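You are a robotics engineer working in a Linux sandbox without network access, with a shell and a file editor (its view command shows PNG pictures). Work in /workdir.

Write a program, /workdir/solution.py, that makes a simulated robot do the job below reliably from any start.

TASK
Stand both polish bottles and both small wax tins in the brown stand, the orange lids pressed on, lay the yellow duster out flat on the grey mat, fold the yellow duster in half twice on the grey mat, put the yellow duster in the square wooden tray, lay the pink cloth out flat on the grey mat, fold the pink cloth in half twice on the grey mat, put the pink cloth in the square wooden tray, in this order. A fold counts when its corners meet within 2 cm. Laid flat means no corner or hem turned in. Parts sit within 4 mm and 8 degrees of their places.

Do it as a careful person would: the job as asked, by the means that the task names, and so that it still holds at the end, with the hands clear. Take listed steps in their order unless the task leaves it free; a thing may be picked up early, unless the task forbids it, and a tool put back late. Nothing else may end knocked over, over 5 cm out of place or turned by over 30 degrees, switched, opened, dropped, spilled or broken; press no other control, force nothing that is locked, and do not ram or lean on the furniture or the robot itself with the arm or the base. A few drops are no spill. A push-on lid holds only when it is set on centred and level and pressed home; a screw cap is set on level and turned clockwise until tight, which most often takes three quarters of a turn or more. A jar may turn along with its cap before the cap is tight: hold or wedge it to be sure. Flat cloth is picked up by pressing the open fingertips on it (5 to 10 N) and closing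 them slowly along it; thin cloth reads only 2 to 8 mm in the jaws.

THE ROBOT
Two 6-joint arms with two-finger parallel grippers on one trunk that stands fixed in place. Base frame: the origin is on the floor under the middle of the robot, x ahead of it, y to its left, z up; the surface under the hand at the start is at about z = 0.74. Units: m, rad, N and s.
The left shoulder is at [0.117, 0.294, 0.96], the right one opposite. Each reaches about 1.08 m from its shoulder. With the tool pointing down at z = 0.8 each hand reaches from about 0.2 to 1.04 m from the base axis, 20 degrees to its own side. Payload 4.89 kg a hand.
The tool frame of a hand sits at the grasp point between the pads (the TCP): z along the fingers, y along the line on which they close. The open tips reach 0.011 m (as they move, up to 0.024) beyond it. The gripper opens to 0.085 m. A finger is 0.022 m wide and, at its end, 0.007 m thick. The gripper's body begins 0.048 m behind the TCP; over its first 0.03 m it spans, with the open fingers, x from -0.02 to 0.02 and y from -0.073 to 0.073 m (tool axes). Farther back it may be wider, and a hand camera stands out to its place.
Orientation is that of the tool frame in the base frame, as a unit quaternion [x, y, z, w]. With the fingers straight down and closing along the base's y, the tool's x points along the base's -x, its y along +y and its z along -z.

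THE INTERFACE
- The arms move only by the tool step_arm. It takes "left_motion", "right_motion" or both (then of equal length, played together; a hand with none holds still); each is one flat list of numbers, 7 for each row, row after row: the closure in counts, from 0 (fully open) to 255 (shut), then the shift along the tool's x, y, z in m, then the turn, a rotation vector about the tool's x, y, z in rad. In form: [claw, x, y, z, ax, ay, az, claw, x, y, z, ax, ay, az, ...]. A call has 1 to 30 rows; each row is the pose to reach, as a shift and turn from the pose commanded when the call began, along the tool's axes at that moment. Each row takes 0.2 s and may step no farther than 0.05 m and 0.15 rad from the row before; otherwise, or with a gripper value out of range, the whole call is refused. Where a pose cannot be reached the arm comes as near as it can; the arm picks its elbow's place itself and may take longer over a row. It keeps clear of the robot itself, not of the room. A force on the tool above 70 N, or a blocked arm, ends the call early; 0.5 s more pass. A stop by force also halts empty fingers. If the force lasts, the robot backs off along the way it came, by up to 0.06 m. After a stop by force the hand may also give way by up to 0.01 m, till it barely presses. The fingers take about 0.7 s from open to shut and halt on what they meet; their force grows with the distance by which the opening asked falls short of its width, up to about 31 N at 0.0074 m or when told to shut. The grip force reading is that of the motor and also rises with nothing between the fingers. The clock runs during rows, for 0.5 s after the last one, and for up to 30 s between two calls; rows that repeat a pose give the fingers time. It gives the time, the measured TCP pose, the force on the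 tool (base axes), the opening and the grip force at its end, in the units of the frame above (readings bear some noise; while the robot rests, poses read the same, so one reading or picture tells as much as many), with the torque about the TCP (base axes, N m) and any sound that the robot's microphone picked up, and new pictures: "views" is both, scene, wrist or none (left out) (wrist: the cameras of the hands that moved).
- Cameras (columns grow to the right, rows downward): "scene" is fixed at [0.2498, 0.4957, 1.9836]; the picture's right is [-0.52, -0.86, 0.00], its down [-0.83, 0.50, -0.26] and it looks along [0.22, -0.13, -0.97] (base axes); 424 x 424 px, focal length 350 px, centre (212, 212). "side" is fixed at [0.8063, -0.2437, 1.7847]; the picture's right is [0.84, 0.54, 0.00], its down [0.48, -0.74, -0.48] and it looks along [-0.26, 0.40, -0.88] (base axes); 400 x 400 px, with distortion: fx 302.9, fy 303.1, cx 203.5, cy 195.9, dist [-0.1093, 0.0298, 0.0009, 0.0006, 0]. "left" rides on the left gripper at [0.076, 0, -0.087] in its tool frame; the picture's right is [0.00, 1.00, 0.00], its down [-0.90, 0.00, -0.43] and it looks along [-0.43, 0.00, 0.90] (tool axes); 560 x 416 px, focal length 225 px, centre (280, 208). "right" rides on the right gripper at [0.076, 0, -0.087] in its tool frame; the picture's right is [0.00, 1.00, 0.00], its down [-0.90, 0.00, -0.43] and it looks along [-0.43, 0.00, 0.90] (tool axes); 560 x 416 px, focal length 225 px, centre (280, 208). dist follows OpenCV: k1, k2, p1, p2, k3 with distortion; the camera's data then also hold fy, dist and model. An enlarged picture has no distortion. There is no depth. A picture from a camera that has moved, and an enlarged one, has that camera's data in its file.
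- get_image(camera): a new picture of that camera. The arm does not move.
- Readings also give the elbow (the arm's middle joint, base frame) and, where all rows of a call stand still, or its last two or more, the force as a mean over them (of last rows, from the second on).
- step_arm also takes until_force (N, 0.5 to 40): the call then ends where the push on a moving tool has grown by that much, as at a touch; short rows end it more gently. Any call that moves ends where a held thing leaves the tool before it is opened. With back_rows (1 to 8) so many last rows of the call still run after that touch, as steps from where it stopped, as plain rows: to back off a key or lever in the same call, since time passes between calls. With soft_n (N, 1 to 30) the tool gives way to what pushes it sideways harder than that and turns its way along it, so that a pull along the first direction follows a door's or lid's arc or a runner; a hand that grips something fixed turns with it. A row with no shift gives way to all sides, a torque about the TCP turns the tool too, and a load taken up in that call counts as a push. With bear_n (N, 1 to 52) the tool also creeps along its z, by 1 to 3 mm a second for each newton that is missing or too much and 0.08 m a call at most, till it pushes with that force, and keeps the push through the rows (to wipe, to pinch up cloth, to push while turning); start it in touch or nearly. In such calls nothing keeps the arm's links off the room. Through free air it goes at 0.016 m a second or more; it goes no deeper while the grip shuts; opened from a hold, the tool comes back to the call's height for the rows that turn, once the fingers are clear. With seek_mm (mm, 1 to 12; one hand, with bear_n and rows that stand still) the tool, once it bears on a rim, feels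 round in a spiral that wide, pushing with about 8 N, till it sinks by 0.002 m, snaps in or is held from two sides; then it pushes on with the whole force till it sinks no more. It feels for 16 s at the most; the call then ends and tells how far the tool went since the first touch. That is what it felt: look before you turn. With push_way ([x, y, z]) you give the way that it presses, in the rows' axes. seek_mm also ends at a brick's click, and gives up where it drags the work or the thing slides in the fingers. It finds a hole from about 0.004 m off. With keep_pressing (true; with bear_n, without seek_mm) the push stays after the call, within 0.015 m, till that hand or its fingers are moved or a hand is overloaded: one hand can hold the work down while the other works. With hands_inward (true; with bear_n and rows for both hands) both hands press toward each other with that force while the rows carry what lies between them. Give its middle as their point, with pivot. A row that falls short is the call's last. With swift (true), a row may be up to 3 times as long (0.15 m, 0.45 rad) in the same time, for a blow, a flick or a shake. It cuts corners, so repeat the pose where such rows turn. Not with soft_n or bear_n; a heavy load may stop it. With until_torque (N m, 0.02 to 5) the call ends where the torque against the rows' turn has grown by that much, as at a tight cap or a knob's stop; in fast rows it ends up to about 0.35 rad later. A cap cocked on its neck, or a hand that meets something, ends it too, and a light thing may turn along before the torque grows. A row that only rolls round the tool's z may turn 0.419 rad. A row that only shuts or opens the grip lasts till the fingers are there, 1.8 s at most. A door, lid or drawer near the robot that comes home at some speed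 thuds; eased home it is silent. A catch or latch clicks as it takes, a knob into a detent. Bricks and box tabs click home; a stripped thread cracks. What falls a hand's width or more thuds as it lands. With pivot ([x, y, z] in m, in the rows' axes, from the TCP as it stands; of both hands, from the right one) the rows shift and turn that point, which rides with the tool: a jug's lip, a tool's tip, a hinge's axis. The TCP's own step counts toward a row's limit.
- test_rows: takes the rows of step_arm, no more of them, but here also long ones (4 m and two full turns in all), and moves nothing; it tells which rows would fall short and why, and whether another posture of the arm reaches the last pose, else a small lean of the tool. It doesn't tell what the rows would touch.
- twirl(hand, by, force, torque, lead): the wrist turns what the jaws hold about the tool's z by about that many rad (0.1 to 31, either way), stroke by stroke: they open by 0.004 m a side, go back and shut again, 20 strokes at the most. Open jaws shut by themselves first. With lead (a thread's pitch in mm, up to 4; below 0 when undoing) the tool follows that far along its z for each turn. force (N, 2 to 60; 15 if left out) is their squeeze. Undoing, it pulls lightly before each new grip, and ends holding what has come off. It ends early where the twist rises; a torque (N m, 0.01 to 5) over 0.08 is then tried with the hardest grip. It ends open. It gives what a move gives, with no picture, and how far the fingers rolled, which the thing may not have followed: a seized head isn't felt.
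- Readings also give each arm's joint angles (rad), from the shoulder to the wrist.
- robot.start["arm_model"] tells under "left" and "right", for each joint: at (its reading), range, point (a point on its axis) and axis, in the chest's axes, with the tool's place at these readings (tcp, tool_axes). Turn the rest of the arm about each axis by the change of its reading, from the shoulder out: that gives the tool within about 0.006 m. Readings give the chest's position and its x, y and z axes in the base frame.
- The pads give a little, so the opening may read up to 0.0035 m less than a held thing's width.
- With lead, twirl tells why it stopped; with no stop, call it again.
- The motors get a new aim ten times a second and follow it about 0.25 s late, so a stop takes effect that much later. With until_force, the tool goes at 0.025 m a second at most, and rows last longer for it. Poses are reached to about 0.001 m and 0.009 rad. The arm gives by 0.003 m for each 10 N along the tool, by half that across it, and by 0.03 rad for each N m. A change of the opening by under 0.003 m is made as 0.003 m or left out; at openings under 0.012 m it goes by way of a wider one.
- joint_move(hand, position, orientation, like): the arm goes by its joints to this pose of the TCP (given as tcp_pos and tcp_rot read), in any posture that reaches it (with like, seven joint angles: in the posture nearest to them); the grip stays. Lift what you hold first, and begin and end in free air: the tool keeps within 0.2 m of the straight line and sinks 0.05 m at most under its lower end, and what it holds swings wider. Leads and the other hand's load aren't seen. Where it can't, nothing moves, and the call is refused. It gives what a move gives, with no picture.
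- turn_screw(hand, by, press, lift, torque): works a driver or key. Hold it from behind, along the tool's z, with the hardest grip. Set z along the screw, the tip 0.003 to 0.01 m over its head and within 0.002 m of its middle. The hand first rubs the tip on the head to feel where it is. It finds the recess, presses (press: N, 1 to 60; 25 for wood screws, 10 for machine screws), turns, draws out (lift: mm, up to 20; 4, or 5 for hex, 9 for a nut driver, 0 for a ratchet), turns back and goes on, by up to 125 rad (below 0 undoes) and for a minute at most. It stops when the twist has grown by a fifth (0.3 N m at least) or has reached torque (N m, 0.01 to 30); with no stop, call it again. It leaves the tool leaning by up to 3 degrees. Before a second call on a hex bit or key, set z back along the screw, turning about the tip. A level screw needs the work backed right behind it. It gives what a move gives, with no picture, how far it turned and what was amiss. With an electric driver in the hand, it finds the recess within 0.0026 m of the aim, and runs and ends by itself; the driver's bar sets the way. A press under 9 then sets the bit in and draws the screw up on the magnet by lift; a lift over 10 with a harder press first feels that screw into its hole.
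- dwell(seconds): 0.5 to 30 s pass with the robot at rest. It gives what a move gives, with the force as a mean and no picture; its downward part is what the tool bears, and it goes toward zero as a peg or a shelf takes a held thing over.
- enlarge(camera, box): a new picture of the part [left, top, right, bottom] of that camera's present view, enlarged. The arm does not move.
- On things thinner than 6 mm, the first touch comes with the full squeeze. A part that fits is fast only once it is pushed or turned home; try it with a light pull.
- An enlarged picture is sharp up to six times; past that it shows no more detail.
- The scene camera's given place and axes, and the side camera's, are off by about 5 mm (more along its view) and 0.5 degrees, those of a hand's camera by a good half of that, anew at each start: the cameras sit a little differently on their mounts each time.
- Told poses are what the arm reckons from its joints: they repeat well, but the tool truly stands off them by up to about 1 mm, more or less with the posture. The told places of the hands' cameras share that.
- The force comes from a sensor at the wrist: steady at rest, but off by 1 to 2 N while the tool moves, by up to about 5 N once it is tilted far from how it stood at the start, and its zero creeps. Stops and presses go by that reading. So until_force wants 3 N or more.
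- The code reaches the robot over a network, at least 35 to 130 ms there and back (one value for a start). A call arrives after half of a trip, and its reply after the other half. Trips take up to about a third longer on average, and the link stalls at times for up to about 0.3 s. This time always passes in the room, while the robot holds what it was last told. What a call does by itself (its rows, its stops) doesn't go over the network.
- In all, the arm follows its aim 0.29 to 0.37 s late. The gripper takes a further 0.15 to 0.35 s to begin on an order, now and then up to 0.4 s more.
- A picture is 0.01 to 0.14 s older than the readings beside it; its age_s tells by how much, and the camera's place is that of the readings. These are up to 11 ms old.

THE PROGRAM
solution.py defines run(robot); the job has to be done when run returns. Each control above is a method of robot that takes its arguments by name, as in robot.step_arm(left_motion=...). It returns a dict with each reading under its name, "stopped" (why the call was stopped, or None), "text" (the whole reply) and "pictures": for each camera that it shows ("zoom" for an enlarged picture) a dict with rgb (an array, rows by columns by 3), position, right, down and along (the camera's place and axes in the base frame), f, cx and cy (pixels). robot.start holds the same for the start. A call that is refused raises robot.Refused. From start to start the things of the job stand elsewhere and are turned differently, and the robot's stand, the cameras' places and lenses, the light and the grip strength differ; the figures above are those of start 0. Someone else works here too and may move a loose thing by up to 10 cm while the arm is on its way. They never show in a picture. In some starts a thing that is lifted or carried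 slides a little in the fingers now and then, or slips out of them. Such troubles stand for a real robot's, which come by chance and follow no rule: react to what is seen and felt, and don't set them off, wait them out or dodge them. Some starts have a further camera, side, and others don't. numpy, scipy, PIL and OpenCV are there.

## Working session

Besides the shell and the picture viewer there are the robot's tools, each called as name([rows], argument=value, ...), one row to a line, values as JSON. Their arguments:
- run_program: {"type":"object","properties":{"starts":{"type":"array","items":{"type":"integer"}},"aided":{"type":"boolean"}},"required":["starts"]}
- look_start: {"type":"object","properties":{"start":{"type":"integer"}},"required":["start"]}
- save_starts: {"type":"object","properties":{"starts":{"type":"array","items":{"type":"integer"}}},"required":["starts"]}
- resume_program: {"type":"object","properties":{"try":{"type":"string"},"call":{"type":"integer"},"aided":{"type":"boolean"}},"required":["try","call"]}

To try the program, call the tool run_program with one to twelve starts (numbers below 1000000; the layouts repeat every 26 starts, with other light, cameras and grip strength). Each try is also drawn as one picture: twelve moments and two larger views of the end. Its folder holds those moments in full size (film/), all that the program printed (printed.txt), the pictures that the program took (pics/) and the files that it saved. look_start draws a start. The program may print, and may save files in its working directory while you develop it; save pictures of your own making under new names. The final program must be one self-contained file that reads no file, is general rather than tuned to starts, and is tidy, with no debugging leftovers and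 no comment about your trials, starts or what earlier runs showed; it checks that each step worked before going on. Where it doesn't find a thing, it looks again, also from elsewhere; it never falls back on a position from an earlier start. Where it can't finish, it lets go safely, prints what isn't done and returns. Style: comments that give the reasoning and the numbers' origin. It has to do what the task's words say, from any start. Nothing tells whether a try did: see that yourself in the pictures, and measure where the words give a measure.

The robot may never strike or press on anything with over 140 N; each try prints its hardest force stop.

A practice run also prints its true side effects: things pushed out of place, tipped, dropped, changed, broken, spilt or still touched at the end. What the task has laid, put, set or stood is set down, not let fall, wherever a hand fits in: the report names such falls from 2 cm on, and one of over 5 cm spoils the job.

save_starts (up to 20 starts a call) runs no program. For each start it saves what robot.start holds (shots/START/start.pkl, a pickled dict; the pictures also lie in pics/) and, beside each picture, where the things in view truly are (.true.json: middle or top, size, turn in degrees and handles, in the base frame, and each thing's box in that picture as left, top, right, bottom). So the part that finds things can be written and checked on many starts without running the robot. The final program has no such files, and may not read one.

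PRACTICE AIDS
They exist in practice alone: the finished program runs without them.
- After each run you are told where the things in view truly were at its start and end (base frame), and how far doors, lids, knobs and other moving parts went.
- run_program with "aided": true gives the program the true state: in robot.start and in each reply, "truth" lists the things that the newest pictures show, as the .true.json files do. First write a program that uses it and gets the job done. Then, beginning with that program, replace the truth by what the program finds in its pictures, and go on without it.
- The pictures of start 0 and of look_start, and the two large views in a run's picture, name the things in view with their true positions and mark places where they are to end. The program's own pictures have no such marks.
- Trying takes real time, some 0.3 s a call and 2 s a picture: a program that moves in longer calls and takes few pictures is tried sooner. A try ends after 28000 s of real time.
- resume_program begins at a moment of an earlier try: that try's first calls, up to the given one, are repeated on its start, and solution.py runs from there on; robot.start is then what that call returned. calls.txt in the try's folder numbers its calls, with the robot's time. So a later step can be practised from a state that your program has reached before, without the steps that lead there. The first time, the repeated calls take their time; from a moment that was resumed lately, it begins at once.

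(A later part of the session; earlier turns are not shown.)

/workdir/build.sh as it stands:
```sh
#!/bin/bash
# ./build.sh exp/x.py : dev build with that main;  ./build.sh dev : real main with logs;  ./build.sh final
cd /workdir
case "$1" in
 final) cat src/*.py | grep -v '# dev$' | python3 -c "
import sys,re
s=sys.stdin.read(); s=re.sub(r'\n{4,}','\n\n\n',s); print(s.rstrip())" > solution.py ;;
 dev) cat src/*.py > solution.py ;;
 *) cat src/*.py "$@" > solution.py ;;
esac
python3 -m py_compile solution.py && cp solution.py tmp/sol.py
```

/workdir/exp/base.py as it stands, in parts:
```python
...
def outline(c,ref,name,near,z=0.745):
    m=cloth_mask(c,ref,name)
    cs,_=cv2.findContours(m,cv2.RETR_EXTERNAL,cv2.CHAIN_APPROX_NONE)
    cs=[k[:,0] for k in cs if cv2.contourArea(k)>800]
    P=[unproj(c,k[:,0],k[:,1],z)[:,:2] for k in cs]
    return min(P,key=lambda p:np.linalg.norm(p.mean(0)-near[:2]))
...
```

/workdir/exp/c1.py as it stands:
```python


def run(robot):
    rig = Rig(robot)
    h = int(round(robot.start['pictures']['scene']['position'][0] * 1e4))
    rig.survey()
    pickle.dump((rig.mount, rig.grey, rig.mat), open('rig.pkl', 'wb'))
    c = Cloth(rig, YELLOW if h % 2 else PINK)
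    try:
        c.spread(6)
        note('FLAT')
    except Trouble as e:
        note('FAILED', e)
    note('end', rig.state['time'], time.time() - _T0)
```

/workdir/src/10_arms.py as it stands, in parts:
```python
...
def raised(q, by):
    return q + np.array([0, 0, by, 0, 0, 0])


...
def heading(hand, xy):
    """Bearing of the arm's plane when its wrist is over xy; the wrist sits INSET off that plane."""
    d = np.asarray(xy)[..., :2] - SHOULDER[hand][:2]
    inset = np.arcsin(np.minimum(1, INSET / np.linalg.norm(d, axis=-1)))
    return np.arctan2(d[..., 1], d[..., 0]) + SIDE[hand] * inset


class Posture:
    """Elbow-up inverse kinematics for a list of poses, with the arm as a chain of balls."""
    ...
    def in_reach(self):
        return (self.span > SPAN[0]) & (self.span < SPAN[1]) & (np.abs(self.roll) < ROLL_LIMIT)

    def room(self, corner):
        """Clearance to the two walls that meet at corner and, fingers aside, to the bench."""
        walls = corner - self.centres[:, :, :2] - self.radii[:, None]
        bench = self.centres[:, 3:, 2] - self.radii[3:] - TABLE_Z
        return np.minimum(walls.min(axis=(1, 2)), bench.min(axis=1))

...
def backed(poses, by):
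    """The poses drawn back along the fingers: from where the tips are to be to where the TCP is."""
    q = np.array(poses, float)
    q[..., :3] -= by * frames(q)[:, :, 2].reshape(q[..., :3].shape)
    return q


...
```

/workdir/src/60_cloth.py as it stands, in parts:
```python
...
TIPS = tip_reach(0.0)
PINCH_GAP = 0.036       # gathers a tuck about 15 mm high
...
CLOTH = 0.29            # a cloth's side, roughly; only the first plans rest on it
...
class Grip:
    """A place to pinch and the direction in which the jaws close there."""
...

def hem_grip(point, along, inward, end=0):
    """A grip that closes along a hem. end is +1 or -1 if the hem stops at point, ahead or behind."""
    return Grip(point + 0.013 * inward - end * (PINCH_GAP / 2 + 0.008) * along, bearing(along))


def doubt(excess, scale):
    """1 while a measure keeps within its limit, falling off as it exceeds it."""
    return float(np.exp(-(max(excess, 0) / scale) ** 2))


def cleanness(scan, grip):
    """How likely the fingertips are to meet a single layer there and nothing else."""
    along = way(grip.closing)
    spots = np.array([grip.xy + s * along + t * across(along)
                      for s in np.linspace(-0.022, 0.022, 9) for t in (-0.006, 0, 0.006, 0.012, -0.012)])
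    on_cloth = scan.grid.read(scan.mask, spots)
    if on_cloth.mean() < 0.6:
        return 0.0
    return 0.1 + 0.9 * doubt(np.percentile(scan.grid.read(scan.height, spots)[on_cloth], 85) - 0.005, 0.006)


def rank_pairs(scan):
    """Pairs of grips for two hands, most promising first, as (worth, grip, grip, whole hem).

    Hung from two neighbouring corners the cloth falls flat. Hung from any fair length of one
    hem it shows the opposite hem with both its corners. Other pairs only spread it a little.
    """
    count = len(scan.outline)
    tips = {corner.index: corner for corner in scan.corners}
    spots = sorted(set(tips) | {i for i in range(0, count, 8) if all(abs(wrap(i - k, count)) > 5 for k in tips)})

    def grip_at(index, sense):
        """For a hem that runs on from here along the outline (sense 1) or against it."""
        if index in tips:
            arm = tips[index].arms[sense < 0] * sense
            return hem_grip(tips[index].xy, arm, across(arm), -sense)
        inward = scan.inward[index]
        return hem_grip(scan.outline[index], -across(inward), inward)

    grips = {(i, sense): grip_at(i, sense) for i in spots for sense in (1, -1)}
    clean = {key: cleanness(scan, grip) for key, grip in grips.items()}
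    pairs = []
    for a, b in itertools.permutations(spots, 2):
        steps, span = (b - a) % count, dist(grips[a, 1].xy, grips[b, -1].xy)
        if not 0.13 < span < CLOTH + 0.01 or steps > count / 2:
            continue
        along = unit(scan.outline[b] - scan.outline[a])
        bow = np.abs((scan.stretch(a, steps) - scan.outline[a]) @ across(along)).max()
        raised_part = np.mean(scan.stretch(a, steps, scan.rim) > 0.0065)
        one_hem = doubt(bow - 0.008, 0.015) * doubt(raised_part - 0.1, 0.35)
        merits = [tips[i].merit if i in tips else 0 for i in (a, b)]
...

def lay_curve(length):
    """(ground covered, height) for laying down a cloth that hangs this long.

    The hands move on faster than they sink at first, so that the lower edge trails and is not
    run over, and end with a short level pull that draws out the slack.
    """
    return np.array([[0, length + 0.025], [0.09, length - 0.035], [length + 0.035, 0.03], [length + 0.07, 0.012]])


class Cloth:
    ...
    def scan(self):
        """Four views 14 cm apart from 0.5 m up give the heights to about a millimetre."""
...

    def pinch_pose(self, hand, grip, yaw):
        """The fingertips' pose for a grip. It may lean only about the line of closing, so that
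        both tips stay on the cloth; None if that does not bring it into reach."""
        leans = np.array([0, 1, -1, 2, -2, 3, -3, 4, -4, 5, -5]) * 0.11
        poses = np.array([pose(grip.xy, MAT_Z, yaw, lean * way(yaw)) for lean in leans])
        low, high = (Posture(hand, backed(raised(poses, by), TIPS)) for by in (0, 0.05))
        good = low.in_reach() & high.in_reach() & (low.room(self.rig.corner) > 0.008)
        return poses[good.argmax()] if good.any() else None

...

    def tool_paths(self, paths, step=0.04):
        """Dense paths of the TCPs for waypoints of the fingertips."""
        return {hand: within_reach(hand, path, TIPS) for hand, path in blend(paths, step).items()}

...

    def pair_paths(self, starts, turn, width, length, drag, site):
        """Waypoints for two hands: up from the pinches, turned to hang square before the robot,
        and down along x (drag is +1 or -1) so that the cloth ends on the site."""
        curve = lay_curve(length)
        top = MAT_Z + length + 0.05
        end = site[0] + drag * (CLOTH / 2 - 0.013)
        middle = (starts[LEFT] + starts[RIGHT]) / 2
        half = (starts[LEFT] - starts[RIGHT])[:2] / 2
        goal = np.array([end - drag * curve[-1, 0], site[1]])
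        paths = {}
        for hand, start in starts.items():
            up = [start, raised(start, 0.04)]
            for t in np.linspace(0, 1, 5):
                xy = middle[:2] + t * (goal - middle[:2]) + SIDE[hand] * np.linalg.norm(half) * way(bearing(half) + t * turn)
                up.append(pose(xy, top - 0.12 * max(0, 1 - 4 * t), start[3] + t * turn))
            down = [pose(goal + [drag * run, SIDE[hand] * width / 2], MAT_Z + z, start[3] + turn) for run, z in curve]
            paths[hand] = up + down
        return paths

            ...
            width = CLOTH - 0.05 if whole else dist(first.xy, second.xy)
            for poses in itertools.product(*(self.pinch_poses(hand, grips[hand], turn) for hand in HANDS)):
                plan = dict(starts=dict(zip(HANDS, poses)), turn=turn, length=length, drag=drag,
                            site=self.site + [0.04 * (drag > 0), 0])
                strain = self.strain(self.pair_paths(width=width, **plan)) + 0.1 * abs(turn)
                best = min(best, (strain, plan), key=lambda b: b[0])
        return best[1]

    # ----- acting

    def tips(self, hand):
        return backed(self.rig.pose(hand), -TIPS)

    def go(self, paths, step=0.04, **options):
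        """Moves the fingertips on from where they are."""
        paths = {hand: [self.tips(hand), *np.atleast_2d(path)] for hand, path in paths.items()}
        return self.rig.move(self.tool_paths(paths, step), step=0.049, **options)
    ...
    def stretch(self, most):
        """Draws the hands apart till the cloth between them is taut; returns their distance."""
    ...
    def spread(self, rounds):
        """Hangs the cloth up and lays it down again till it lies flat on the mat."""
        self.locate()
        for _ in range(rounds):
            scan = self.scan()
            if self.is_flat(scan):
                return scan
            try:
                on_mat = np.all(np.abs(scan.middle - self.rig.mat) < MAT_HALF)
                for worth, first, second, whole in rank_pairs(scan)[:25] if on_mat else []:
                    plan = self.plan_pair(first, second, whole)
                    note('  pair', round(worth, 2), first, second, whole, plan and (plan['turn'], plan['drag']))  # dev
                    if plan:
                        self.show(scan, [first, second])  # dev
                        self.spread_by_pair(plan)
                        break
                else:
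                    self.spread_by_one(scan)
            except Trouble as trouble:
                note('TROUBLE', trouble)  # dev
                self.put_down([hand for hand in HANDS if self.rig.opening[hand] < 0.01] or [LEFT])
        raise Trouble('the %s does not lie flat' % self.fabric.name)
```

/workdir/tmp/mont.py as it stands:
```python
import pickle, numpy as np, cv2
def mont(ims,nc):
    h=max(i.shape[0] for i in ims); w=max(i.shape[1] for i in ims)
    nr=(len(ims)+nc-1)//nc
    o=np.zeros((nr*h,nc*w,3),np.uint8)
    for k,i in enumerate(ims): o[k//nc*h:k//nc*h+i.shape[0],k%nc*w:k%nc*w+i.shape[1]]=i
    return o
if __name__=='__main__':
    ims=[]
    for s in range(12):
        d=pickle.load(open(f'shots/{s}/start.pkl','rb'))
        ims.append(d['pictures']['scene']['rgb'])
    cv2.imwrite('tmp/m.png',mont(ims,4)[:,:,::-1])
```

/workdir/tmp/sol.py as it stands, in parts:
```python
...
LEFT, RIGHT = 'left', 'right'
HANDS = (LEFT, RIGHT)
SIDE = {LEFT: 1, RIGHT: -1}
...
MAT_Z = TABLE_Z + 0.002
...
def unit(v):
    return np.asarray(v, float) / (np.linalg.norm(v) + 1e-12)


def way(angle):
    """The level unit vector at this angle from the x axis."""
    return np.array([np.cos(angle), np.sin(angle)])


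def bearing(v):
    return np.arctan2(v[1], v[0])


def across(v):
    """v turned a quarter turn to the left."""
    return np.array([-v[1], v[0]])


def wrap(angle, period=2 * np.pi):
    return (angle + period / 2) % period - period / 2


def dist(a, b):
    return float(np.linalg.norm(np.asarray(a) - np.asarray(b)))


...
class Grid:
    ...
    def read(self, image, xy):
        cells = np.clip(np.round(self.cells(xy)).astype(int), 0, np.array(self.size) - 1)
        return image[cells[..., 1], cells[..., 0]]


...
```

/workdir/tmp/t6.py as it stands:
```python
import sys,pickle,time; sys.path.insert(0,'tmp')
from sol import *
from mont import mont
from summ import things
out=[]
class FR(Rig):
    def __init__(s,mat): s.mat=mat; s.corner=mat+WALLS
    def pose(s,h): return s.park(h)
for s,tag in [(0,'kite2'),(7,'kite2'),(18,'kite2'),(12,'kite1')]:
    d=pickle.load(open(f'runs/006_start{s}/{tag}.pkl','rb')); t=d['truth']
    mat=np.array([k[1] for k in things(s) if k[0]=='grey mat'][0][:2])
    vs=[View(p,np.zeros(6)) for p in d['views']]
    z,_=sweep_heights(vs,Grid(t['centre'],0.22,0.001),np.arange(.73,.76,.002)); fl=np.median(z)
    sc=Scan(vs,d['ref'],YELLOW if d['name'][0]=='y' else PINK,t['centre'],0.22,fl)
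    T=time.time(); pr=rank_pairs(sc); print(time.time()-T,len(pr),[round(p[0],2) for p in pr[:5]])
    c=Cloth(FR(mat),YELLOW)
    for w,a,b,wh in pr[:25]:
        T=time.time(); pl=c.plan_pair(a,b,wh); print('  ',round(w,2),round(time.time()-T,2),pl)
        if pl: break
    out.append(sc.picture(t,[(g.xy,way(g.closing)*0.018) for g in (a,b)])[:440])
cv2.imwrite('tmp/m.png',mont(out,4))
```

```bash
cd /workdir && python3 - <<'EOF'
import re
s=open('src/60_cloth.py').read()
old=s[s.index("def hem_grip("):s.index("def doubt(")]
new='''def hem_grip(point, inward, end=0):
    """A grip that closes across a hem, with the outer fingertip on its last 5 mm. end is +1 or -1
    if the hem stops at point, going anticlockwise or clockwise."""
    return Grip(point + (PINCH_GAP / 2 + 0.005) * inward + end * 0.013 * across(inward), bearing(inward))


'''
s=s.replace(old,new)
old=s[s.index("def cleanness("):s.index("def lay_curve(")]
new='''def cleanness(scan, grip):
    """How likely the fingertips are to meet a single layer there and nothing else."""
    along = way(grip.closing)
    spots = np.array([grip.xy + s * along + t * across(along)
                      for s in np.linspace(-0.02, 0.024, 9) for t in (-0.009, 0, 0.009)])
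    on_cloth = scan.grid.read(scan.mask, spots)
    if on_cloth.mean() < 0.6:
        return 0.0
    return 0.1 + 0.9 * doubt(np.percentile(scan.grid.read(scan.height, spots)[on_cloth], 85) - 0.006, 0.007)


def rank_pairs(scan):
    """Pairs of grips for two hands, most promising first, as (worth, grip, grip, whole hem).

    Hung from two neighbouring corners the cloth falls flat. Hung from any fair length of one
    hem it shows the opposite hem with both its corners. Other pairs only spread it a little.
    """
    count = len(scan.outline)
    tips = {corner.index: corner for corner in scan.corners}
    spots = sorted(set(tips) | {i for i in range(0, count, 5) if all(abs(wrap(i - k, count)) > 7 for k in tips)})

    def grip_at(index, sense):
        """For a hem that runs on from here along the outline (sense 1) or against it."""
        if index in tips:
            return hem_grip(tips[index].xy, across(tips[index].arms[sense < 0] * sense), -sense)
        return hem_grip(scan.outline[index], scan.inward[index])

    grips = {(i, sense): grip_at(i, sense) for i in spots for sense in (1, -1)}
    clean = {key: cleanness(scan, grip) for key, grip in grips.items()}
    pairs = []
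    for a, b in itertools.permutations(spots, 2):
        steps, span = (b - a) % count, dist(grips[a, 1].xy, grips[b, -1].xy)
        if not 0.06 < span < CLOTH + 0.01 or steps > count / 2:
            continue
        along = unit(scan.outline[b] - scan.outline[a])
        bow = np.abs((scan.stretch(a, steps) - scan.outline[a]) @ across(along)).max()
        raised_part = np.mean(scan.stretch(a, steps, scan.rim) > 0.0065)
        one_hem = doubt(bow - 0.008, 0.015) * doubt(raised_part - 0.1, 0.35)
        merits = [tips[i].merit if i in tips else 0 for i in (a, b)]
        both = merits[0] * merits[1]
        between = any(c.merit > 0.4 and 0 < (c.index - a) % count < steps for c in scan.corners)
        whole = both * max(one_hem, 0.0 if between else 0.55)
        worth = whole + (1 - both) * one_hem * (span + 0.1 * sum(merits)) + 0.1 * span + 0.03 * sum(merits)
        pairs.append((worth * clean[a, 1] * clean[b, -1], grips[a, 1], grips[b, -1], whole > 0.3))
    return sorted(pairs, key=lambda pair: -pair[0])


'''
s=s.replace(old,new)
old=s[s.index("    def pinch_pose(self"):s.index("    def tool_paths(")]
new='''    def pinch_pose(self, hand, grip, yaw, lean=0.0):
        """The fingertips' pose for a grip, leaning as near as it can to so much toward the hand's
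        front. It leans only about the line of closing, so that both tips stay on the cloth; None
        if that does not bring it into reach."""
        leans = lean + np.array([0, 1, -1, 2, -2, 3, -3, 4, -4, 5, -5]) * 0.11
        poses = np.array([pose(grip.xy, MAT_Z, yaw, by * way(yaw)) for by in leans if abs(by) < 0.6])
        low, high = (Posture(hand, backed(raised(poses, by), TIPS)) for by in (0, 0.05))
        good = low.in_reach() & high.in_reach() & (low.room(self.rig.corner) > 0.008)
        return poses[good.argmax()] if good.any() else None

    def pinch_poses(self, hand, grip, turn=0.0, lean=(0, 0)):
        """The same for either way round of the hand, as long as it can still turn by so much."""
        neutral = heading(hand, grip.xy) - turn / 2
        first = neutral + wrap(grip.closing - np.pi / 2 - neutral, np.pi)
        yaws = (first, first - np.pi * np.sign(first - neutral + 1e-9))
        poses = [self.pinch_pose(hand, grip, yaw, way(yaw) @ lean) for yaw in yaws]
        return [q for q in poses if q is not None]

'''
s=s.replace(old,new)
old=s[s.index("    def pair_paths("):s.index("    # ----- acting")]
new='''    def pair_paths(self, starts, turn, apart, width, length, drag, site):
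        """Waypoints for two hands: up from the pinches, turned to hang square before the robot,
        and down along x (drag is +1 or -1) so that the cloth ends on the site."""
        curve = lay_curve(length)
        top = MAT_Z + length + 0.05
        end = site[0] + drag * (CLOTH / 2 - 0.03)
        middle = (starts[LEFT] + starts[RIGHT]) / 2
        half = (starts[LEFT] - starts[RIGHT])[:2] / 2
        goal = np.array([end - drag * curve[-1, 0], site[1]])
        paths = {}
        for hand, start in starts.items():
            yaw = start[3] + turn - wrap(start[3] + turn - np.pi / 2, np.pi)    # square to the taut hem
            up = [start, raised(start, 0.04)]
            for t in np.linspace(0, 1, 5):
                out = SIDE[hand] * way(bearing(half) + t * turn)
                xy = middle[:2] + t * (goal - middle[:2]) + np.linalg.norm(half) * out
                up.append(pose(xy, top - 0.12 * max(0, 1 - 4 * t), start[3] + t * (yaw - start[3]), -apart * out))
            down = [pose(goal + [drag * run, SIDE[hand] * width / 2], MAT_Z + z, yaw, up[-1][4:]) for run, z in curve]
            paths[hand] = up + down
        return paths

    def plan_pair(self, first, second, whole):
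        """The easiest way to give these grips to the hands, or None. The cloth lies to the left of
        the line from the first to the second, and is laid down with the same face up."""
        best = (np.inf, None)
        length = CLOTH if whole else CLOTH + 0.05
        for grips, drag in (({LEFT: first, RIGHT: second}, -1), ({LEFT: second, RIGHT: first}, 1)):
            line = unit(grips[LEFT].xy - grips[RIGHT].xy)
            turn = wrap(np.pi / 2 - bearing(line))
            width = CLOTH - 0.03 if whole else dist(first.xy, second.xy)
            for apart in (0, 0.2, 0.4) if abs(turn) < 2.2 else ():
                ways = [self.pinch_poses(hand, grips[hand], turn, -apart * SIDE[hand] * line) for hand in HANDS]
                for poses in itertools.product(*ways):
                    plan = dict(starts=dict(zip(HANDS, poses)), turn=turn, apart=apart, length=length,
                                drag=drag, site=self.site + [0.04 * (drag > 0), 0])
                    strain = self.strain(self.pair_paths(width=width, **plan)) + 0.1 * abs(turn)
                    best = min(best, (strain, plan), key=lambda b: b[0])
        return best[1]

'''
s=s.replace(old,new)
s=s.replace("plan and (plan['turn'], plan['drag']))","plan and (plan['turn'], plan['drag'], plan['apart']))")
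open('src/60_cloth.py','w').write(s)
EOF
./build.sh exp/c1.py && python3 tmp/t6.py
```

```text
0.09270834922790527 2362 [0.38, 0.3, 0.29, 0.27, 0.26]
   0.38 0.14 {'starts': {'left': array([ 0.4462,  0.5269,  0.742 ,  2.4861, -0.    ,  0.    ]), 'right': array([ 0.5678,  0.3266,  0.742 ,  1.9492, -0.    ,  0.    ])}, 'turn': np.float64(-0.5455720119764065), 'apart': 0, 'length': 0.33999999999999997, 'drag': -1, 'site': array([0.55 , 0.335])}
0.08974242210388184 2309 [0.02, 0.02, 0.02, 0.01, 0.01]
   0.02 0.09 {'starts': {'left': array([0.6312, 0.1682, 0.742 , 0.6333, 0.    , 0.    ]), 'right': array([ 0.5178, -0.0894,  0.742 ,  1.8734, -0.    ,  0.    ])}, 'turn': np.float64(0.41470632230151816), 'apart': 0, 'length': 0.33999999999999997, 'drag': -1, 'site': array([0.57, 0.  ])}
0.0967855453491211 2498 [0.11, 0.1, 0.1, 0.1, 0.09]
   0.11 0.19 None
   0.1 0.19 None
   0.1 0.19 None
   0.1 0.19 None
   0.09 0.19 None
   0.09 0.19 None
   0.09 0.19 None
   0.09 0.19 None
   0.08 0.2 None
   0.08 0.19 None
   0.08 0.19 None
   0.08 0.19 None
   0.08 0.18 None
   0.08 0.18 None
   0.07 0.19 None
   0.07 0.19 None
   0.07 0.18 None
   0.07 0.19 None
   0.07 0.19 None
   0.07 0.19 None
   0.07 0.18 None
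   0.06 0.18 None
   0.06 0.26 None
   0.06 0.19 None
   0.05 0.18 None
0.08806681632995605 2300 [0.02, 0.01, 0.01, 0.01, 0.01]
   0.02 0.15 None
   0.01 0.05 {'starts': {'left': array([ 0.5541,  0.4939,  0.742 ,  1.2022, -0.1228, -0.3179]), 'right': array([ 0.4409,  0.4076,  0.742 , -0.3345,  0.2087, -0.0725])}, 'turn': np.float64(0.9196424365460061), 'apart': 0.4, 'length': 0.33999999999999997, 'drag': 1, 'site': array([0.59 , 0.335])}
```

View /workdir/tmp/m.png

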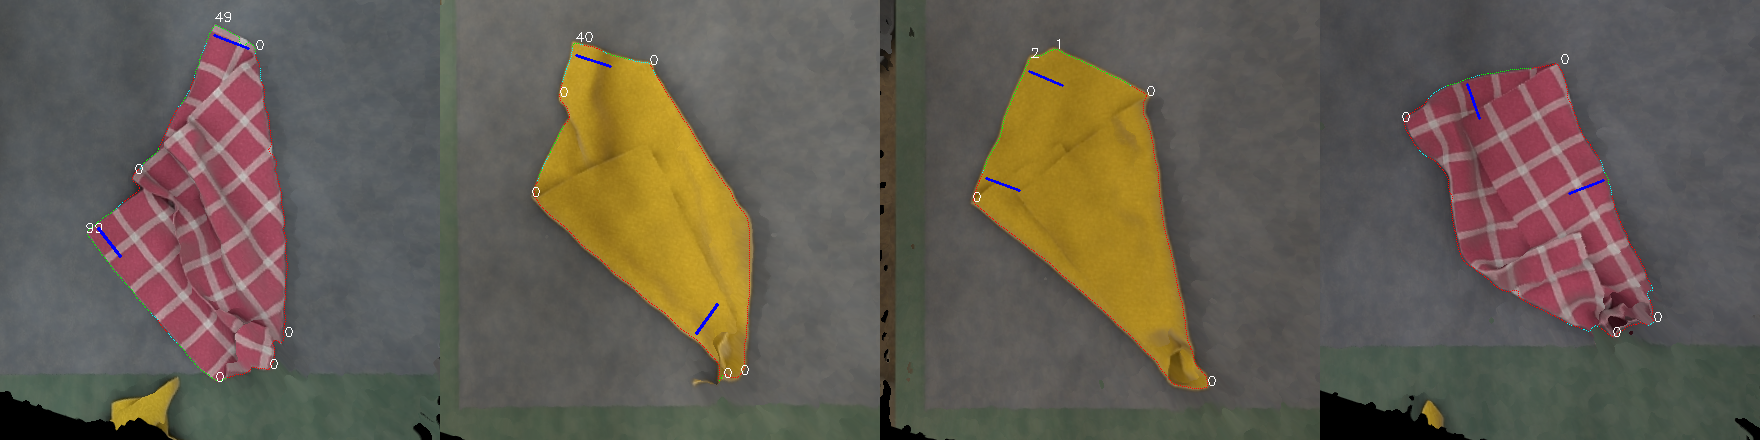

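```bash
cd /workdir && python3 - <<'EOF'
s=open('src/60_cloth.py').read()
s=s.replace("""        bow = np.abs((scan.stretch(a, steps) - scan.outline[a]) @ across(along)).max()
""","""        bow = (scan.stretch(a, steps) - scan.outline[a]) @ across(along)
""")
s=s.replace("""        one_hem = doubt(bow - 0.008, 0.015) * doubt(raised_part - 0.1, 0.35)
""","""        # An outward bulge hides a corner; an inward one may be just a pleat in the hem.
        one_hem = doubt(-bow.min() - 0.012, 0.018) * doubt(bow.max() - 0.015, 0.03) * doubt(raised_part - 0.2, 0.3)
""")
s=s.replace("""        worth = whole + (1 - both) * one_hem * (span + 0.1 * sum(merits)) + 0.1 * span + 0.03 * sum(merits)
        pairs.append((worth * clean[a, 1] * clean[b, -1], grips[a, 1], grips[b, -1], whole > 0.3))
""","""        part = (1 - both) * one_hem * (span + 0.1 * sum(merits))
        single = clean[a, 1] * clean[b, -1]
        pairs.append((whole * single + part * single ** 0.2, grips[a, 1], grips[b, -1], whole > 0.3))
""")
s=s.replace("    return sorted(pairs, key=lambda pair: -pair[0])","    return sorted((pair for pair in pairs if pair[0] > 0.04), key=lambda pair: -pair[0])")
s=s.replace("for worth, first, second, whole in rank_pairs(scan)[:25] if on_mat else []:","for worth, first, second, whole in rank_pairs(scan)[:12] if on_mat else []:")
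open('src/60_cloth.py','w').write(s)
EOF
./build.sh exp/c1.py && python3 tmp/t6.py | cut -c1-200 | head -30
```

```text
0.09502267837524414 177 [0.36, 0.27, 0.26, 0.25, 0.24]
   0.36 0.14 {'starts': {'left': array([ 0.4462,  0.5269,  0.742 ,  2.4861, -0.    ,  0.    ]), 'right': array([ 0.5678,  0.3266,  0.742 ,  1.9492, -0.    ,  0.    ])}, 'turn': np.float64(-0.545572011
0.09212684631347656 0 []
0.09888076782226562 59 [0.1, 0.1, 0.1, 0.1, 0.1]
   0.1 0.19 None
   0.1 0.21 None
   0.1 0.19 None
   0.1 0.19 None
   0.1 0.2 None
   0.09 0.19 None
   0.09 0.2 {'starts': {'left': array([ 0.5064,  0.3819,  0.742 ,  1.9316,  0.1409, -0.3735]), 'right': array([ 0.5558,  0.2726,  0.742 ,  2.7014, -0.2753,  0.1297])}, 'turn': np.float64(-0.4244789937
0.09282922744750977 26 [0.06, 0.06, 0.05, 0.05, 0.05]
   0.06 0.15 None
   0.06 0.16 None
   0.05 0.14 None
   0.05 0.15 None
   0.05 0.15 None
   0.05 0.15 None
   0.05 0.15 None
   0.05 0.15 None
   0.05 0.15 None
   0.05 0.14 None
   0.05 0.15 None
   0.05 0.15 None
   0.05 0.12 None
   0.04 0.15 None
   0.04 0.14 None
   0.04 0.15 None
   0.04 0.16 None
   0.04 0.15 None
```

run_program(starts=[0,1,2,4,7,19,23,6], aided=true)

```text
start 0: the program ran to its end; ended at 296 s after 157 calls; force stops 0; side effects: none; picture: runs/013_start0/film.png
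truly, at the start (base frame, m): small wax tin middle [0.389, 0.098, 0.758], turned -119.0 degrees; polish bottle middle [0.403, 0.02, 0.783], turned -70.0 degrees; small wax tin middle [0.46, -0.109, 0.758], turned 14.0 degrees; polish bottle middle [0.405, -0.044, 0.783], turned 100.0 degrees; orange tin lid middle [0.504, -0.019, 0.747], turned 24.0 degrees; orange tin lid middle [0.488, 0.121, 0.747], turned 47.0 degrees; yellow duster middle [0.484, 0.774, 0.757], its own corners [[0.518, 0.657, 0.745], [0.52, 0.746, 0.741], [0.417, 0.857, 0.769], [0.557, 0.741, 0.741]], 23% lying open; grey mat top [0.605, 0.405, 0.742], turned -90.0 degrees; cloth tray top [0.791, -0.004, 0.747], turned -91.0 degrees; pink cloth middle [0.738, 0.828, 0.761], its own corners [[0.747, 0.925, 0.741], [0.729, 0.854, 0.741], [0.682, 0.793, 0.783], [0.725, 0.887, 0.741]], 23% lying open; brown polish stand middle [0.59, -0.006, 0.755], turned -90.0 degrees; square wooden tray middle [0.791, -0.004, 0.757], turned -91.0 degrees
truly, at the end (base frame, m): small wax tin middle [0.389, 0.098, 0.758], turned -119.0 degrees; polish bottle middle [0.403, 0.02, 0.783], turned -70.0 degrees; small wax tin middle [0.46, -0.109, 0.758], turned 14.0 degrees; polish bottle middle [0.405, -0.044, 0.783], turned 100.0 degrees; orange tin lid middle [0.504, -0.019, 0.747], turned 24.0 degrees; orange tin lid middle [0.488, 0.121, 0.747], turned 47.0 degrees; yellow duster middle [0.484, 0.774, 0.757], its own corners [[0.518, 0.657, 0.745], [0.52, 0.746, 0.741], [0.417, 0.857, 0.769], [0.557, 0.741, 0.741]], 23% lying open; grey mat top [0.605, 0.405, 0.742], turned -90.0 degrees; cloth tray top [0.791, -0.004, 0.747], turned -91.0 degrees; pink cloth middle [0.546, 0.358, 0.745], its own corners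 [[0.668, 0.532, 0.748], [0.438, 0.48, 0.743], [0.437, 0.185, 0.743], [0.69, 0.222, 0.746]], 87% lying open; brown polish stand middle [0.59, -0.006, 0.755], turned -90.0 degrees; square wooden tray middle [0.791, -0.004, 0.757], turned -91.0 degrees

start 1: the program ran to its end; ended at 303 s after 155 calls; force stops 0; side effects: none; picture: runs/013_start1/film.png
truly, at the start (base frame, m): small wax tin middle [0.49, -0.154, 0.758], turned -113.0 degrees; polish bottle middle [0.591, -0.221, 0.783], turned 154.0 degrees; small wax tin middle [0.478, -0.073, 0.758], turned -165.0 degrees; polish bottle middle [0.575, -0.33, 0.783], turned -5.0 degrees; orange tin lid middle [0.567, -0.112, 0.747], turned -169.0 degrees; orange tin lid middle [0.643, -0.133, 0.747], turned -80.0 degrees; yellow duster middle [0.531, 0.687, 0.758], its own corners [[0.51, 0.57, 0.741], [0.57, 0.651, 0.741], [0.497, 0.799, 0.749], [0.545, 0.599, 0.75]], 20% lying open; grey mat top [0.755, 0.205, 0.742], turned -90.0 degrees; cloth tray top [0.936, -0.217, 0.747], turned -91.0 degrees; pink cloth middle [0.806, 0.578, 0.761], its own corners [[0.834, 0.679, 0.741], [0.806, 0.602, 0.741], [0.798, 0.528, 0.781], [0.788, 0.659, 0.742]], 24% lying open; brown polish stand middle [0.74, -0.206, 0.755], turned -90.0 degrees
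truly, at the end (base frame, m): small wax tin middle [0.49, -0.154, 0.758], turned -113.0 degrees; polish bottle middle [0.591, -0.221, 0.783], turned 154.0 degrees; small wax tin middle [0.478, -0.073, 0.758], turned -165.0 degrees; polish bottle middle [0.575, -0.33, 0.783], turned -5.0 degrees; orange tin lid middle [0.567, -0.112, 0.747], turned -169.0 degrees; orange tin lid middle [0.643, -0.133, 0.747], turned -80.0 degrees; yellow duster middle [0.531, 0.687, 0.758], its own corners [[0.51, 0.57, 0.741], [0.57, 0.651, 0.741], [0.497, 0.799, 0.749], [0.545, 0.599, 0.75]], 20% lying open; grey mat top [0.755, 0.205, 0.742], turned -90.0 degrees; cloth tray top [0.936, -0.217, 0.747], turned -91.0 degrees; pink cloth middle [0.703, 0.154, 0.744], its own corners [[0.56, 0.312, 0.743], [0.543, 0.02, 0.748], [0.823, -0.003, 0.744], [0.857, 0.282, 0.743]], 92% lying open; brown polish stand middle [0.74, -0.206, 0.755], turned -90.0 degrees; square wooden tray middle [0.936, -0.217, 0.757], turned -91.0 degrees

start 2: the program ran to its end; ended at 313 s after 165 calls; force stops 0; side effects: none; picture: runs/013_start2/film.png
truly, at the start (base frame, m): small wax tin middle [0.302, -0.018, 0.758], turned -65.0 degrees; polish bottle middle [0.431, 0.201, 0.783], turned 89.0 degrees; small wax tin middle [0.421, -0.043, 0.758], turned 47.0 degrees; polish bottle middle [0.447, 0.033, 0.783], turned 118.0 degrees; orange tin lid middle [0.355, 0.215, 0.747], turned -59.0 degrees; orange tin lid middle [0.371, 0.124, 0.747], turned 146.0 degrees; yellow duster middle [0.408, 0.911, 0.761], its own corners [[0.447, 0.8, 0.747], [0.44, 0.892, 0.741], [0.396, 1.058, 0.753], [0.431, 0.835, 0.768]], 24% lying open; grey mat top [0.555, 0.505,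 0.742], turned -90.0 degrees; cloth tray top [0.736, 0.096, 0.747], turned -96.0 degrees; pink cloth middle [0.63, 0.925, 0.757], its own corners [[0.614, 1.04, 0.741], [0.61, 0.925, 0.741], [0.638, 0.772, 0.741], [0.559, 0.98, 0.746]], 32% lying open; brown polish stand middle [0.54, 0.094, 0.755], turned -90.0 degrees
truly, at the end (base frame, m): small wax tin middle [0.302, -0.018, 0.758], turned -65.0 degrees; polish bottle middle [0.441, 0.256, 0.759], turned 157.0 degrees; small wax tin middle [0.421, -0.043, 0.758], turned 47.0 degrees; polish bottle middle [0.447, 0.033, 0.783], turned 118.0 degrees; orange tin lid middle [0.355, 0.215, 0.747], turned -59.0 degrees; orange tin lid middle [0.371, 0.124, 0.747], turned 146.0 degrees; yellow duster middle [0.542, 0.427, 0.751], its own corners [[0.508, 0.376, 0.743], [0.573, 0.582, 0.758], [0.635, 0.425, 0.743], [0.475, 0.239, 0.761]], 65% lying open; grey mat top [0.555, 0.505, 0.742], turned -90.0 degrees; cloth tray top [0.736, 0.096, 0.747], turned -96.0 degrees; pink cloth middle [0.63, 0.925, 0.757], its own corners [[0.614, 1.04, 0.741], [0.61, 0.925, 0.741], [0.638, 0.772, 0.741], [0.559, 0.98, 0.746]], 32% lying open; brown polish stand middle [0.54, 0.094, 0.755], turned -90.0 degrees; square wooden tray middle [0.736, 0.096, 0.757], turned -96.0 degrees; orange t-shirt middle [0.505, -0.244, 0.752], its own corners (two of the hem, then the upper outer ends) [[0.311, -0.241, 0.745], [0.307, -0.254, 0.765], [0.459, -0.326, 0.759], [0.454, -0.164, 0.759]], the middle of its top edge [0.615, -0.258, 0.759], 37% lying open

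start 4: the program ran to its end; ended at 45 s after 30 calls; force stops 0; side effects: none; picture: runs/013_start4/film.png
truly, at the start (base frame, m): small wax tin middle [0.603, -0.519, 0.758], turned -146.0 degrees; polish bottle middle [0.615, -0.437, 0.783], turned -141.0 degrees; small wax tin middle [0.684, -0.509, 0.758], turned 162.0 degrees; polish bottle middle [0.767, -0.455, 0.783], turned 123.0 degrees; orange tin lid middle [0.61, -0.313, 0.747], turned 65.0 degrees; orange tin lid middle [0.751, -0.331, 0.747], turned 87.0 degrees; yellow duster middle [0.75, 0.447, 0.761], its own corners [[0.77, 0.332, 0.741], [0.776, 0.414, 0.741], [0.716, 0.541, 0.757], [0.744, 0.373, 0.752]], 19% lying open; grey mat top [0.855, 0.005, 0.742], turned -90.0 degrees; cloth tray top [1.027, -0.394, 0.747], turned -89.0 degrees; pink cloth middle [0.995, 0.378, 0.759], its own corners [[1.006, 0.479, 0.741], [0.982, 0.394, 0.741], [0.96, 0.345, 0.783], [0.971, 0.466, 0.741]], 26% lying open; brown polish stand middle [0.84, -0.406, 0.755], turned -90.0 degrees
truly, at the end (base frame, m): small wax tin middle [0.603, -0.519, 0.758], turned -146.0 degrees; polish bottle middle [0.615, -0.437, 0.783], turned -141.0 degrees; small wax tin middle [0.684, -0.509, 0.758], turned 162.0 degrees; polish bottle middle [0.767, -0.455, 0.783], turned 123.0 degrees; orange tin lid middle [0.61, -0.313, 0.747], turned 65.0 degrees; orange tin lid middle [0.751, -0.331, 0.747], turned 87.0 degrees; yellow duster middle [0.75, 0.447, 0.761], its own corners [[0.77, 0.332, 0.741], [0.776, 0.414, 0.741], [0.716, 0.541, 0.757], [0.744, 0.373, 0.752]], 19% lying open; grey mat top [0.855, 0.005, 0.742], turned -90.0 degrees; cloth tray top [1.027, -0.394, 0.747],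 turned -89.0 degrees; pink cloth middle [0.995, 0.378, 0.759], its own corners [[1.006, 0.479, 0.741], [0.982, 0.394, 0.741], [0.96, 0.345, 0.783], [0.971, 0.466, 0.741]], 26% lying open; brown polish stand middle [0.84, -0.406, 0.755], turned -90.0 degrees

start 7: the program ran to its end; ended at 45 s after 30 calls; force stops 0; side effects: none; picture: runs/013_start7/film.png
truly, at the start (base frame, m): small wax tin middle [0.45, -0.382, 0.758], turned -83.0 degrees; polish bottle middle [0.452, -0.454, 0.783], turned -134.0 degrees; small wax tin middle [0.537, -0.423, 0.758], turned -38.0 degrees; polish bottle middle [0.537, -0.301, 0.783], turned 8.0 degrees; orange tin lid middle [0.409, -0.283, 0.747], turned 174.0 degrees; orange tin lid middle [0.506, -0.524, 0.747], turned -77.0 degrees; yellow duster middle [0.509, 0.414, 0.761], its own corners [[0.48, 0.311, 0.741], [0.542, 0.38, 0.741], [0.491, 0.513, 0.774], [0.463, 0.331, 0.741]], 18% lying open; grey mat top [0.655, 0.005, 0.742], turned -90.0 degrees; cloth tray top [0.836, -0.401, 0.747], turned -89.0 degrees; pink cloth middle [0.767, 0.444, 0.759], its own corners [[0.737, 0.523, 0.741], [0.754, 0.45, 0.741], [0.733, 0.389, 0.78], [0.72, 0.513, 0.741]], 24% lying open; brown polish stand middle [0.64, -0.406, 0.755], turned -90.0 degrees; square wooden tray middle [0.836, -0.401, 0.757], turned -89.0 degrees
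truly, at the end (base frame, m): small wax tin middle [0.45, -0.382, 0.758], turned -83.0 degrees; polish bottle middle [0.452, -0.454, 0.783], turned -134.0 degrees; small wax tin middle [0.537, -0.423, 0.758], turned -38.0 degrees; polish bottle middle [0.537, -0.301, 0.783], turned 8.0 degrees; orange tin lid middle [0.409, -0.283, 0.747], turned 174.0 degrees; orange tin lid middle [0.506, -0.524, 0.747], turned -77.0 degrees; yellow duster middle [0.509, 0.414, 0.761], its own corners [[0.48, 0.311, 0.741], [0.542, 0.38, 0.741], [0.491, 0.513, 0.774], [0.463, 0.331, 0.741]], 18% lying open; grey mat top [0.655, 0.005, 0.742], turned -90.0 degrees; cloth tray top [0.836, -0.401, 0.747], turned -89.0 degrees; pink cloth middle [0.767, 0.444, 0.759], its own corners [[0.737, 0.523, 0.741], [0.754, 0.45, 0.741], [0.733, 0.389, 0.78], [0.72, 0.513, 0.741]], 24% lying open; brown polish stand middle [0.64, -0.406, 0.755], turned -90.0 degrees; square wooden tray middle [0.836, -0.401, 0.757], turned -89.0 degrees; orange t-shirt middle [0.605, -0.744, 0.752], its own corners (two of the hem, then the upper outer ends) [[0.411, -0.741, 0.745], [0.407, -0.754, 0.765], [0.559, -0.826, 0.759], [0.554, -0.664, 0.759]], the middle of its top edge [0.715, -0.758, 0.759], 37% lying open

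start 19: the program ran to its end; ended at 312 s after 158 calls; force stops 0; side effects: none; picture: runs/013_start19/film.png
truly, at the start (base frame, m): small wax tin middle [0.307, -0.107, 0.758], turned 38.0 degrees; polish bottle middle [0.353, -0.181, 0.783], turned 8.0 degrees; small wax tin middle [0.303, -0.025, 0.758], turned -10.0 degrees; polish bottle middle [0.387, -0.011, 0.783], turned -155.0 degrees; orange tin lid middle [0.255, 0.054, 0.747], turned -82.0 degrees; orange tin lid middle [0.355, 0.065, 0.747], turned -6.0 degrees; yellow duster middle [0.377, 0.779, 0.766], its own corners [[0.436, 0.68, 0.741], [0.425, 0.749, 0.741], [0.299, 0.865, 0.741], [0.407, 0.735, 0.772]], 17% lying open; grey mat top [0.505, 0.355, 0.742], turned -90.0 degrees; cloth tray top [0.687, -0.065, 0.747], turned -93.0 degrees; pink cloth middle [0.626, 0.805, 0.758], its own corners [[0.598, 0.891, 0.741], [0.598, 0.831, 0.741], [0.648, 0.649, 0.763], [0.551, 0.865, 0.742]], 30% lying open; brown polish stand middle [0.49, -0.056, 0.755], turned -90.0 degrees; square wooden tray middle [0.687, -0.065, 0.757], turned -93.0 degrees
truly, at the end (base frame, m): small wax tin middle [0.307, -0.107, 0.758], turned 38.0 degrees; polish bottle middle [0.353, -0.181, 0.783], turned 8.0 degrees; small wax tin middle [0.303, -0.025, 0.758], turned -10.0 degrees; polish bottle middle [0.387, -0.011, 0.783], turned -155.0 degrees; orange tin lid middle [0.255, 0.054, 0.747], turned -82.0 degrees; orange tin lid middle [0.355, 0.065, 0.747], turned -6.0 degrees; yellow duster middle [0.597, 0.306, 0.745], its own corners [[0.455, 0.466, 0.743], [0.729, 0.434, 0.775], [0.699, 0.154, 0.743], [0.453, 0.153, 0.743]], 89% lying open; grey mat top [0.505, 0.355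, 0.742], turned -90.0 degrees; cloth tray top [0.687, -0.065, 0.747], turned -93.0 degrees; pink cloth middle [0.626, 0.805, 0.758], its own corners [[0.598, 0.891, 0.741], [0.598, 0.831, 0.741], [0.648, 0.649, 0.763], [0.551, 0.865, 0.742]], 30% lying open; square wooden tray middle [0.687, -0.065, 0.757], turned -93.0 degrees; brown polish stand middle [0.49, -0.056, 0.755], turned -90.0 degrees

start 23: the program ran to its end; ended at 51 s after 35 calls; force stops 0; side effects: none; picture: runs/013_start23/film.png
truly, at the start (base frame, m): small wax tin middle [0.543, -0.519, 0.758], turned -15.0 degrees; polish bottle middle [0.432, -0.474, 0.783], turned -84.0 degrees; small wax tin middle [0.519, -0.347, 0.758], turned 102.0 degrees; polish bottle middle [0.611, -0.454, 0.783], turned 12.0 degrees; orange tin lid middle [0.436, -0.389, 0.747], turned -170.0 degrees; orange tin lid middle [0.481, -0.258, 0.747], turned -164.0 degrees; yellow duster middle [0.558, 0.522, 0.758], its own corners [[0.612, 0.409, 0.748], [0.603, 0.505, 0.741], [0.487, 0.594, 0.763], [0.57, 0.444, 0.753]], 18% lying open; grey mat top [0.705, 0.055, 0.742], turned -90.0 degrees; cloth tray top [0.9, -0.344, 0.747], turned -91.0 degrees; pink cloth middle [0.799, 0.434, 0.761], its own corners [[0.854, 0.52, 0.741], [0.811, 0.45, 0.741], [0.776, 0.403, 0.782], [0.764, 0.533, 0.742]], 28% lying open; brown polish stand middle [0.69, -0.356, 0.755], turned -90.0 degrees
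truly, at the end (base frame, m): small wax tin middle [0.543, -0.519, 0.758], turned -15.0 degrees; polish bottle middle [0.432, -0.474, 0.783], turned -84.0 degrees; small wax tin middle [0.519, -0.347, 0.758], turned 102.0 degrees; polish bottle middle [0.611, -0.454, 0.783], turned 12.0 degrees; orange tin lid middle [0.436, -0.389, 0.747], turned -170.0 degrees; orange tin lid middle [0.481, -0.258, 0.747], turned -164.0 degrees; yellow duster middle [0.558, 0.522, 0.758], its own corners [[0.612, 0.409, 0.748], [0.603, 0.505, 0.741], [0.487, 0.594, 0.763], [0.57, 0.444, 0.753]], 18% lying open; grey mat top [0.705, 0.055, 0.742], turned -90.0 degrees; cloth tray top [0.9, -0.344, 0.747], turned -91.0 degrees; pink cloth middle [0.799, 0.434, 0.761], its own corners [[0.854, 0.52, 0.741], [0.811, 0.45, 0.741], [0.776, 0.403, 0.782], [0.764, 0.533, 0.742]], 28% lying open; brown polish stand middle [0.69, -0.356, 0.755], turned -90.0 degrees; square wooden tray middle [0.9, -0.344, 0.757], turned -91.0 degrees; orange t-shirt middle [0.655, -0.694, 0.752], its own corners (two of the hem, then the upper outer ends) [[0.461, -0.691, 0.745], [0.457, -0.704, 0.765], [0.609, -0.776, 0.759], [0.604, -0.614, 0.759]], the middle of its top edge [0.765, -0.708, 0.759], 37% lying open
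solution.py:986: RuntimeWarning: divide by zero encountered in divide
  scores.append((joint / (apart + 1e-6) - 1) / (len(views) - 1))
solution.py:304: RuntimeWarning: invalid value encountered in subtract
  return np.clip(0.5 * (before - after) / np.minimum(before - 2 * top + after, -1e-9), -1, 1)

start 6: the program ran to its end; ended at 280 s after 156 calls; force stops 0; side effects: none; picture: runs/013_start6/film.png
truly, at the start (base frame, m): small wax tin middle [0.603, 0.023, 0.758], turned 48.0 degrees; polish bottle middle [0.512, -0.097, 0.783], turned -117.0 degrees; small wax tin middle [0.588, -0.115, 0.758], turned 89.0 degrees; polish bottle middle [0.476, -0.011, 0.783], turned -2.0 degrees; orange tin lid middle [0.44, 0.086, 0.747], turned 97.0 degrees; orange tin lid middle [0.549, 0.114, 0.747], turned 114.0 degrees; yellow duster middle [0.593, 0.851, 0.765], its own corners [[0.639, 0.738, 0.752], [0.639, 0.828, 0.741], [0.526, 0.92, 0.741], [0.595, 0.764, 0.772]], 16% lying open; grey mat top [0.705, 0.405, 0.742], turned -90.0 degrees; cloth tray top [0.894, -0.032, 0.747], turned -89.0 degrees; pink cloth middle [0.801, 0.846, 0.761], its own corners [[0.807, 0.952, 0.741], [0.797, 0.85, 0.741], [0.762, 0.797, 0.784], [0.736, 0.91, 0.745]], 26% lying open; brown polish stand middle [0.69, -0.006, 0.755], turned -90.0 degrees
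truly, at the end (base frame, m): small wax tin middle [0.603, 0.023, 0.758], turned 48.0 degrees; polish bottle middle [0.512, -0.097, 0.783], turned -117.0 degrees; small wax tin middle [0.588, -0.115, 0.758], turned 89.0 degrees; polish bottle middle [0.476, -0.011, 0.783], turned -2.0 degrees; orange tin lid middle [0.44, 0.086, 0.747], turned 97.0 degrees; orange tin lid middle [0.549, 0.114, 0.747], turned 114.0 degrees; yellow duster middle [0.593, 0.851, 0.765], its own corners [[0.639, 0.738, 0.752], [0.639, 0.828, 0.741], [0.526, 0.92, 0.741], [0.595, 0.764, 0.772]], 16% lying open; grey mat top [0.705, 0.405, 0.742], turned -90.0 degrees; cloth tray top [0.894, -0.032, 0.747], turned -89.0 degrees; pink cloth middle [0.658, 0.328, 0.746], its own corners [[0.541, 0.247, 0.745], [0.769, 0.24, 0.745], [0.794, 0.471, 0.743], [0.515, 0.467, 0.743]], 76% lying open; brown polish stand middle [0.69, -0.006, 0.755], turned -90.0 degrees; square wooden tray middle [0.894, -0.032, 0.757], turned -89.0 degrees
```

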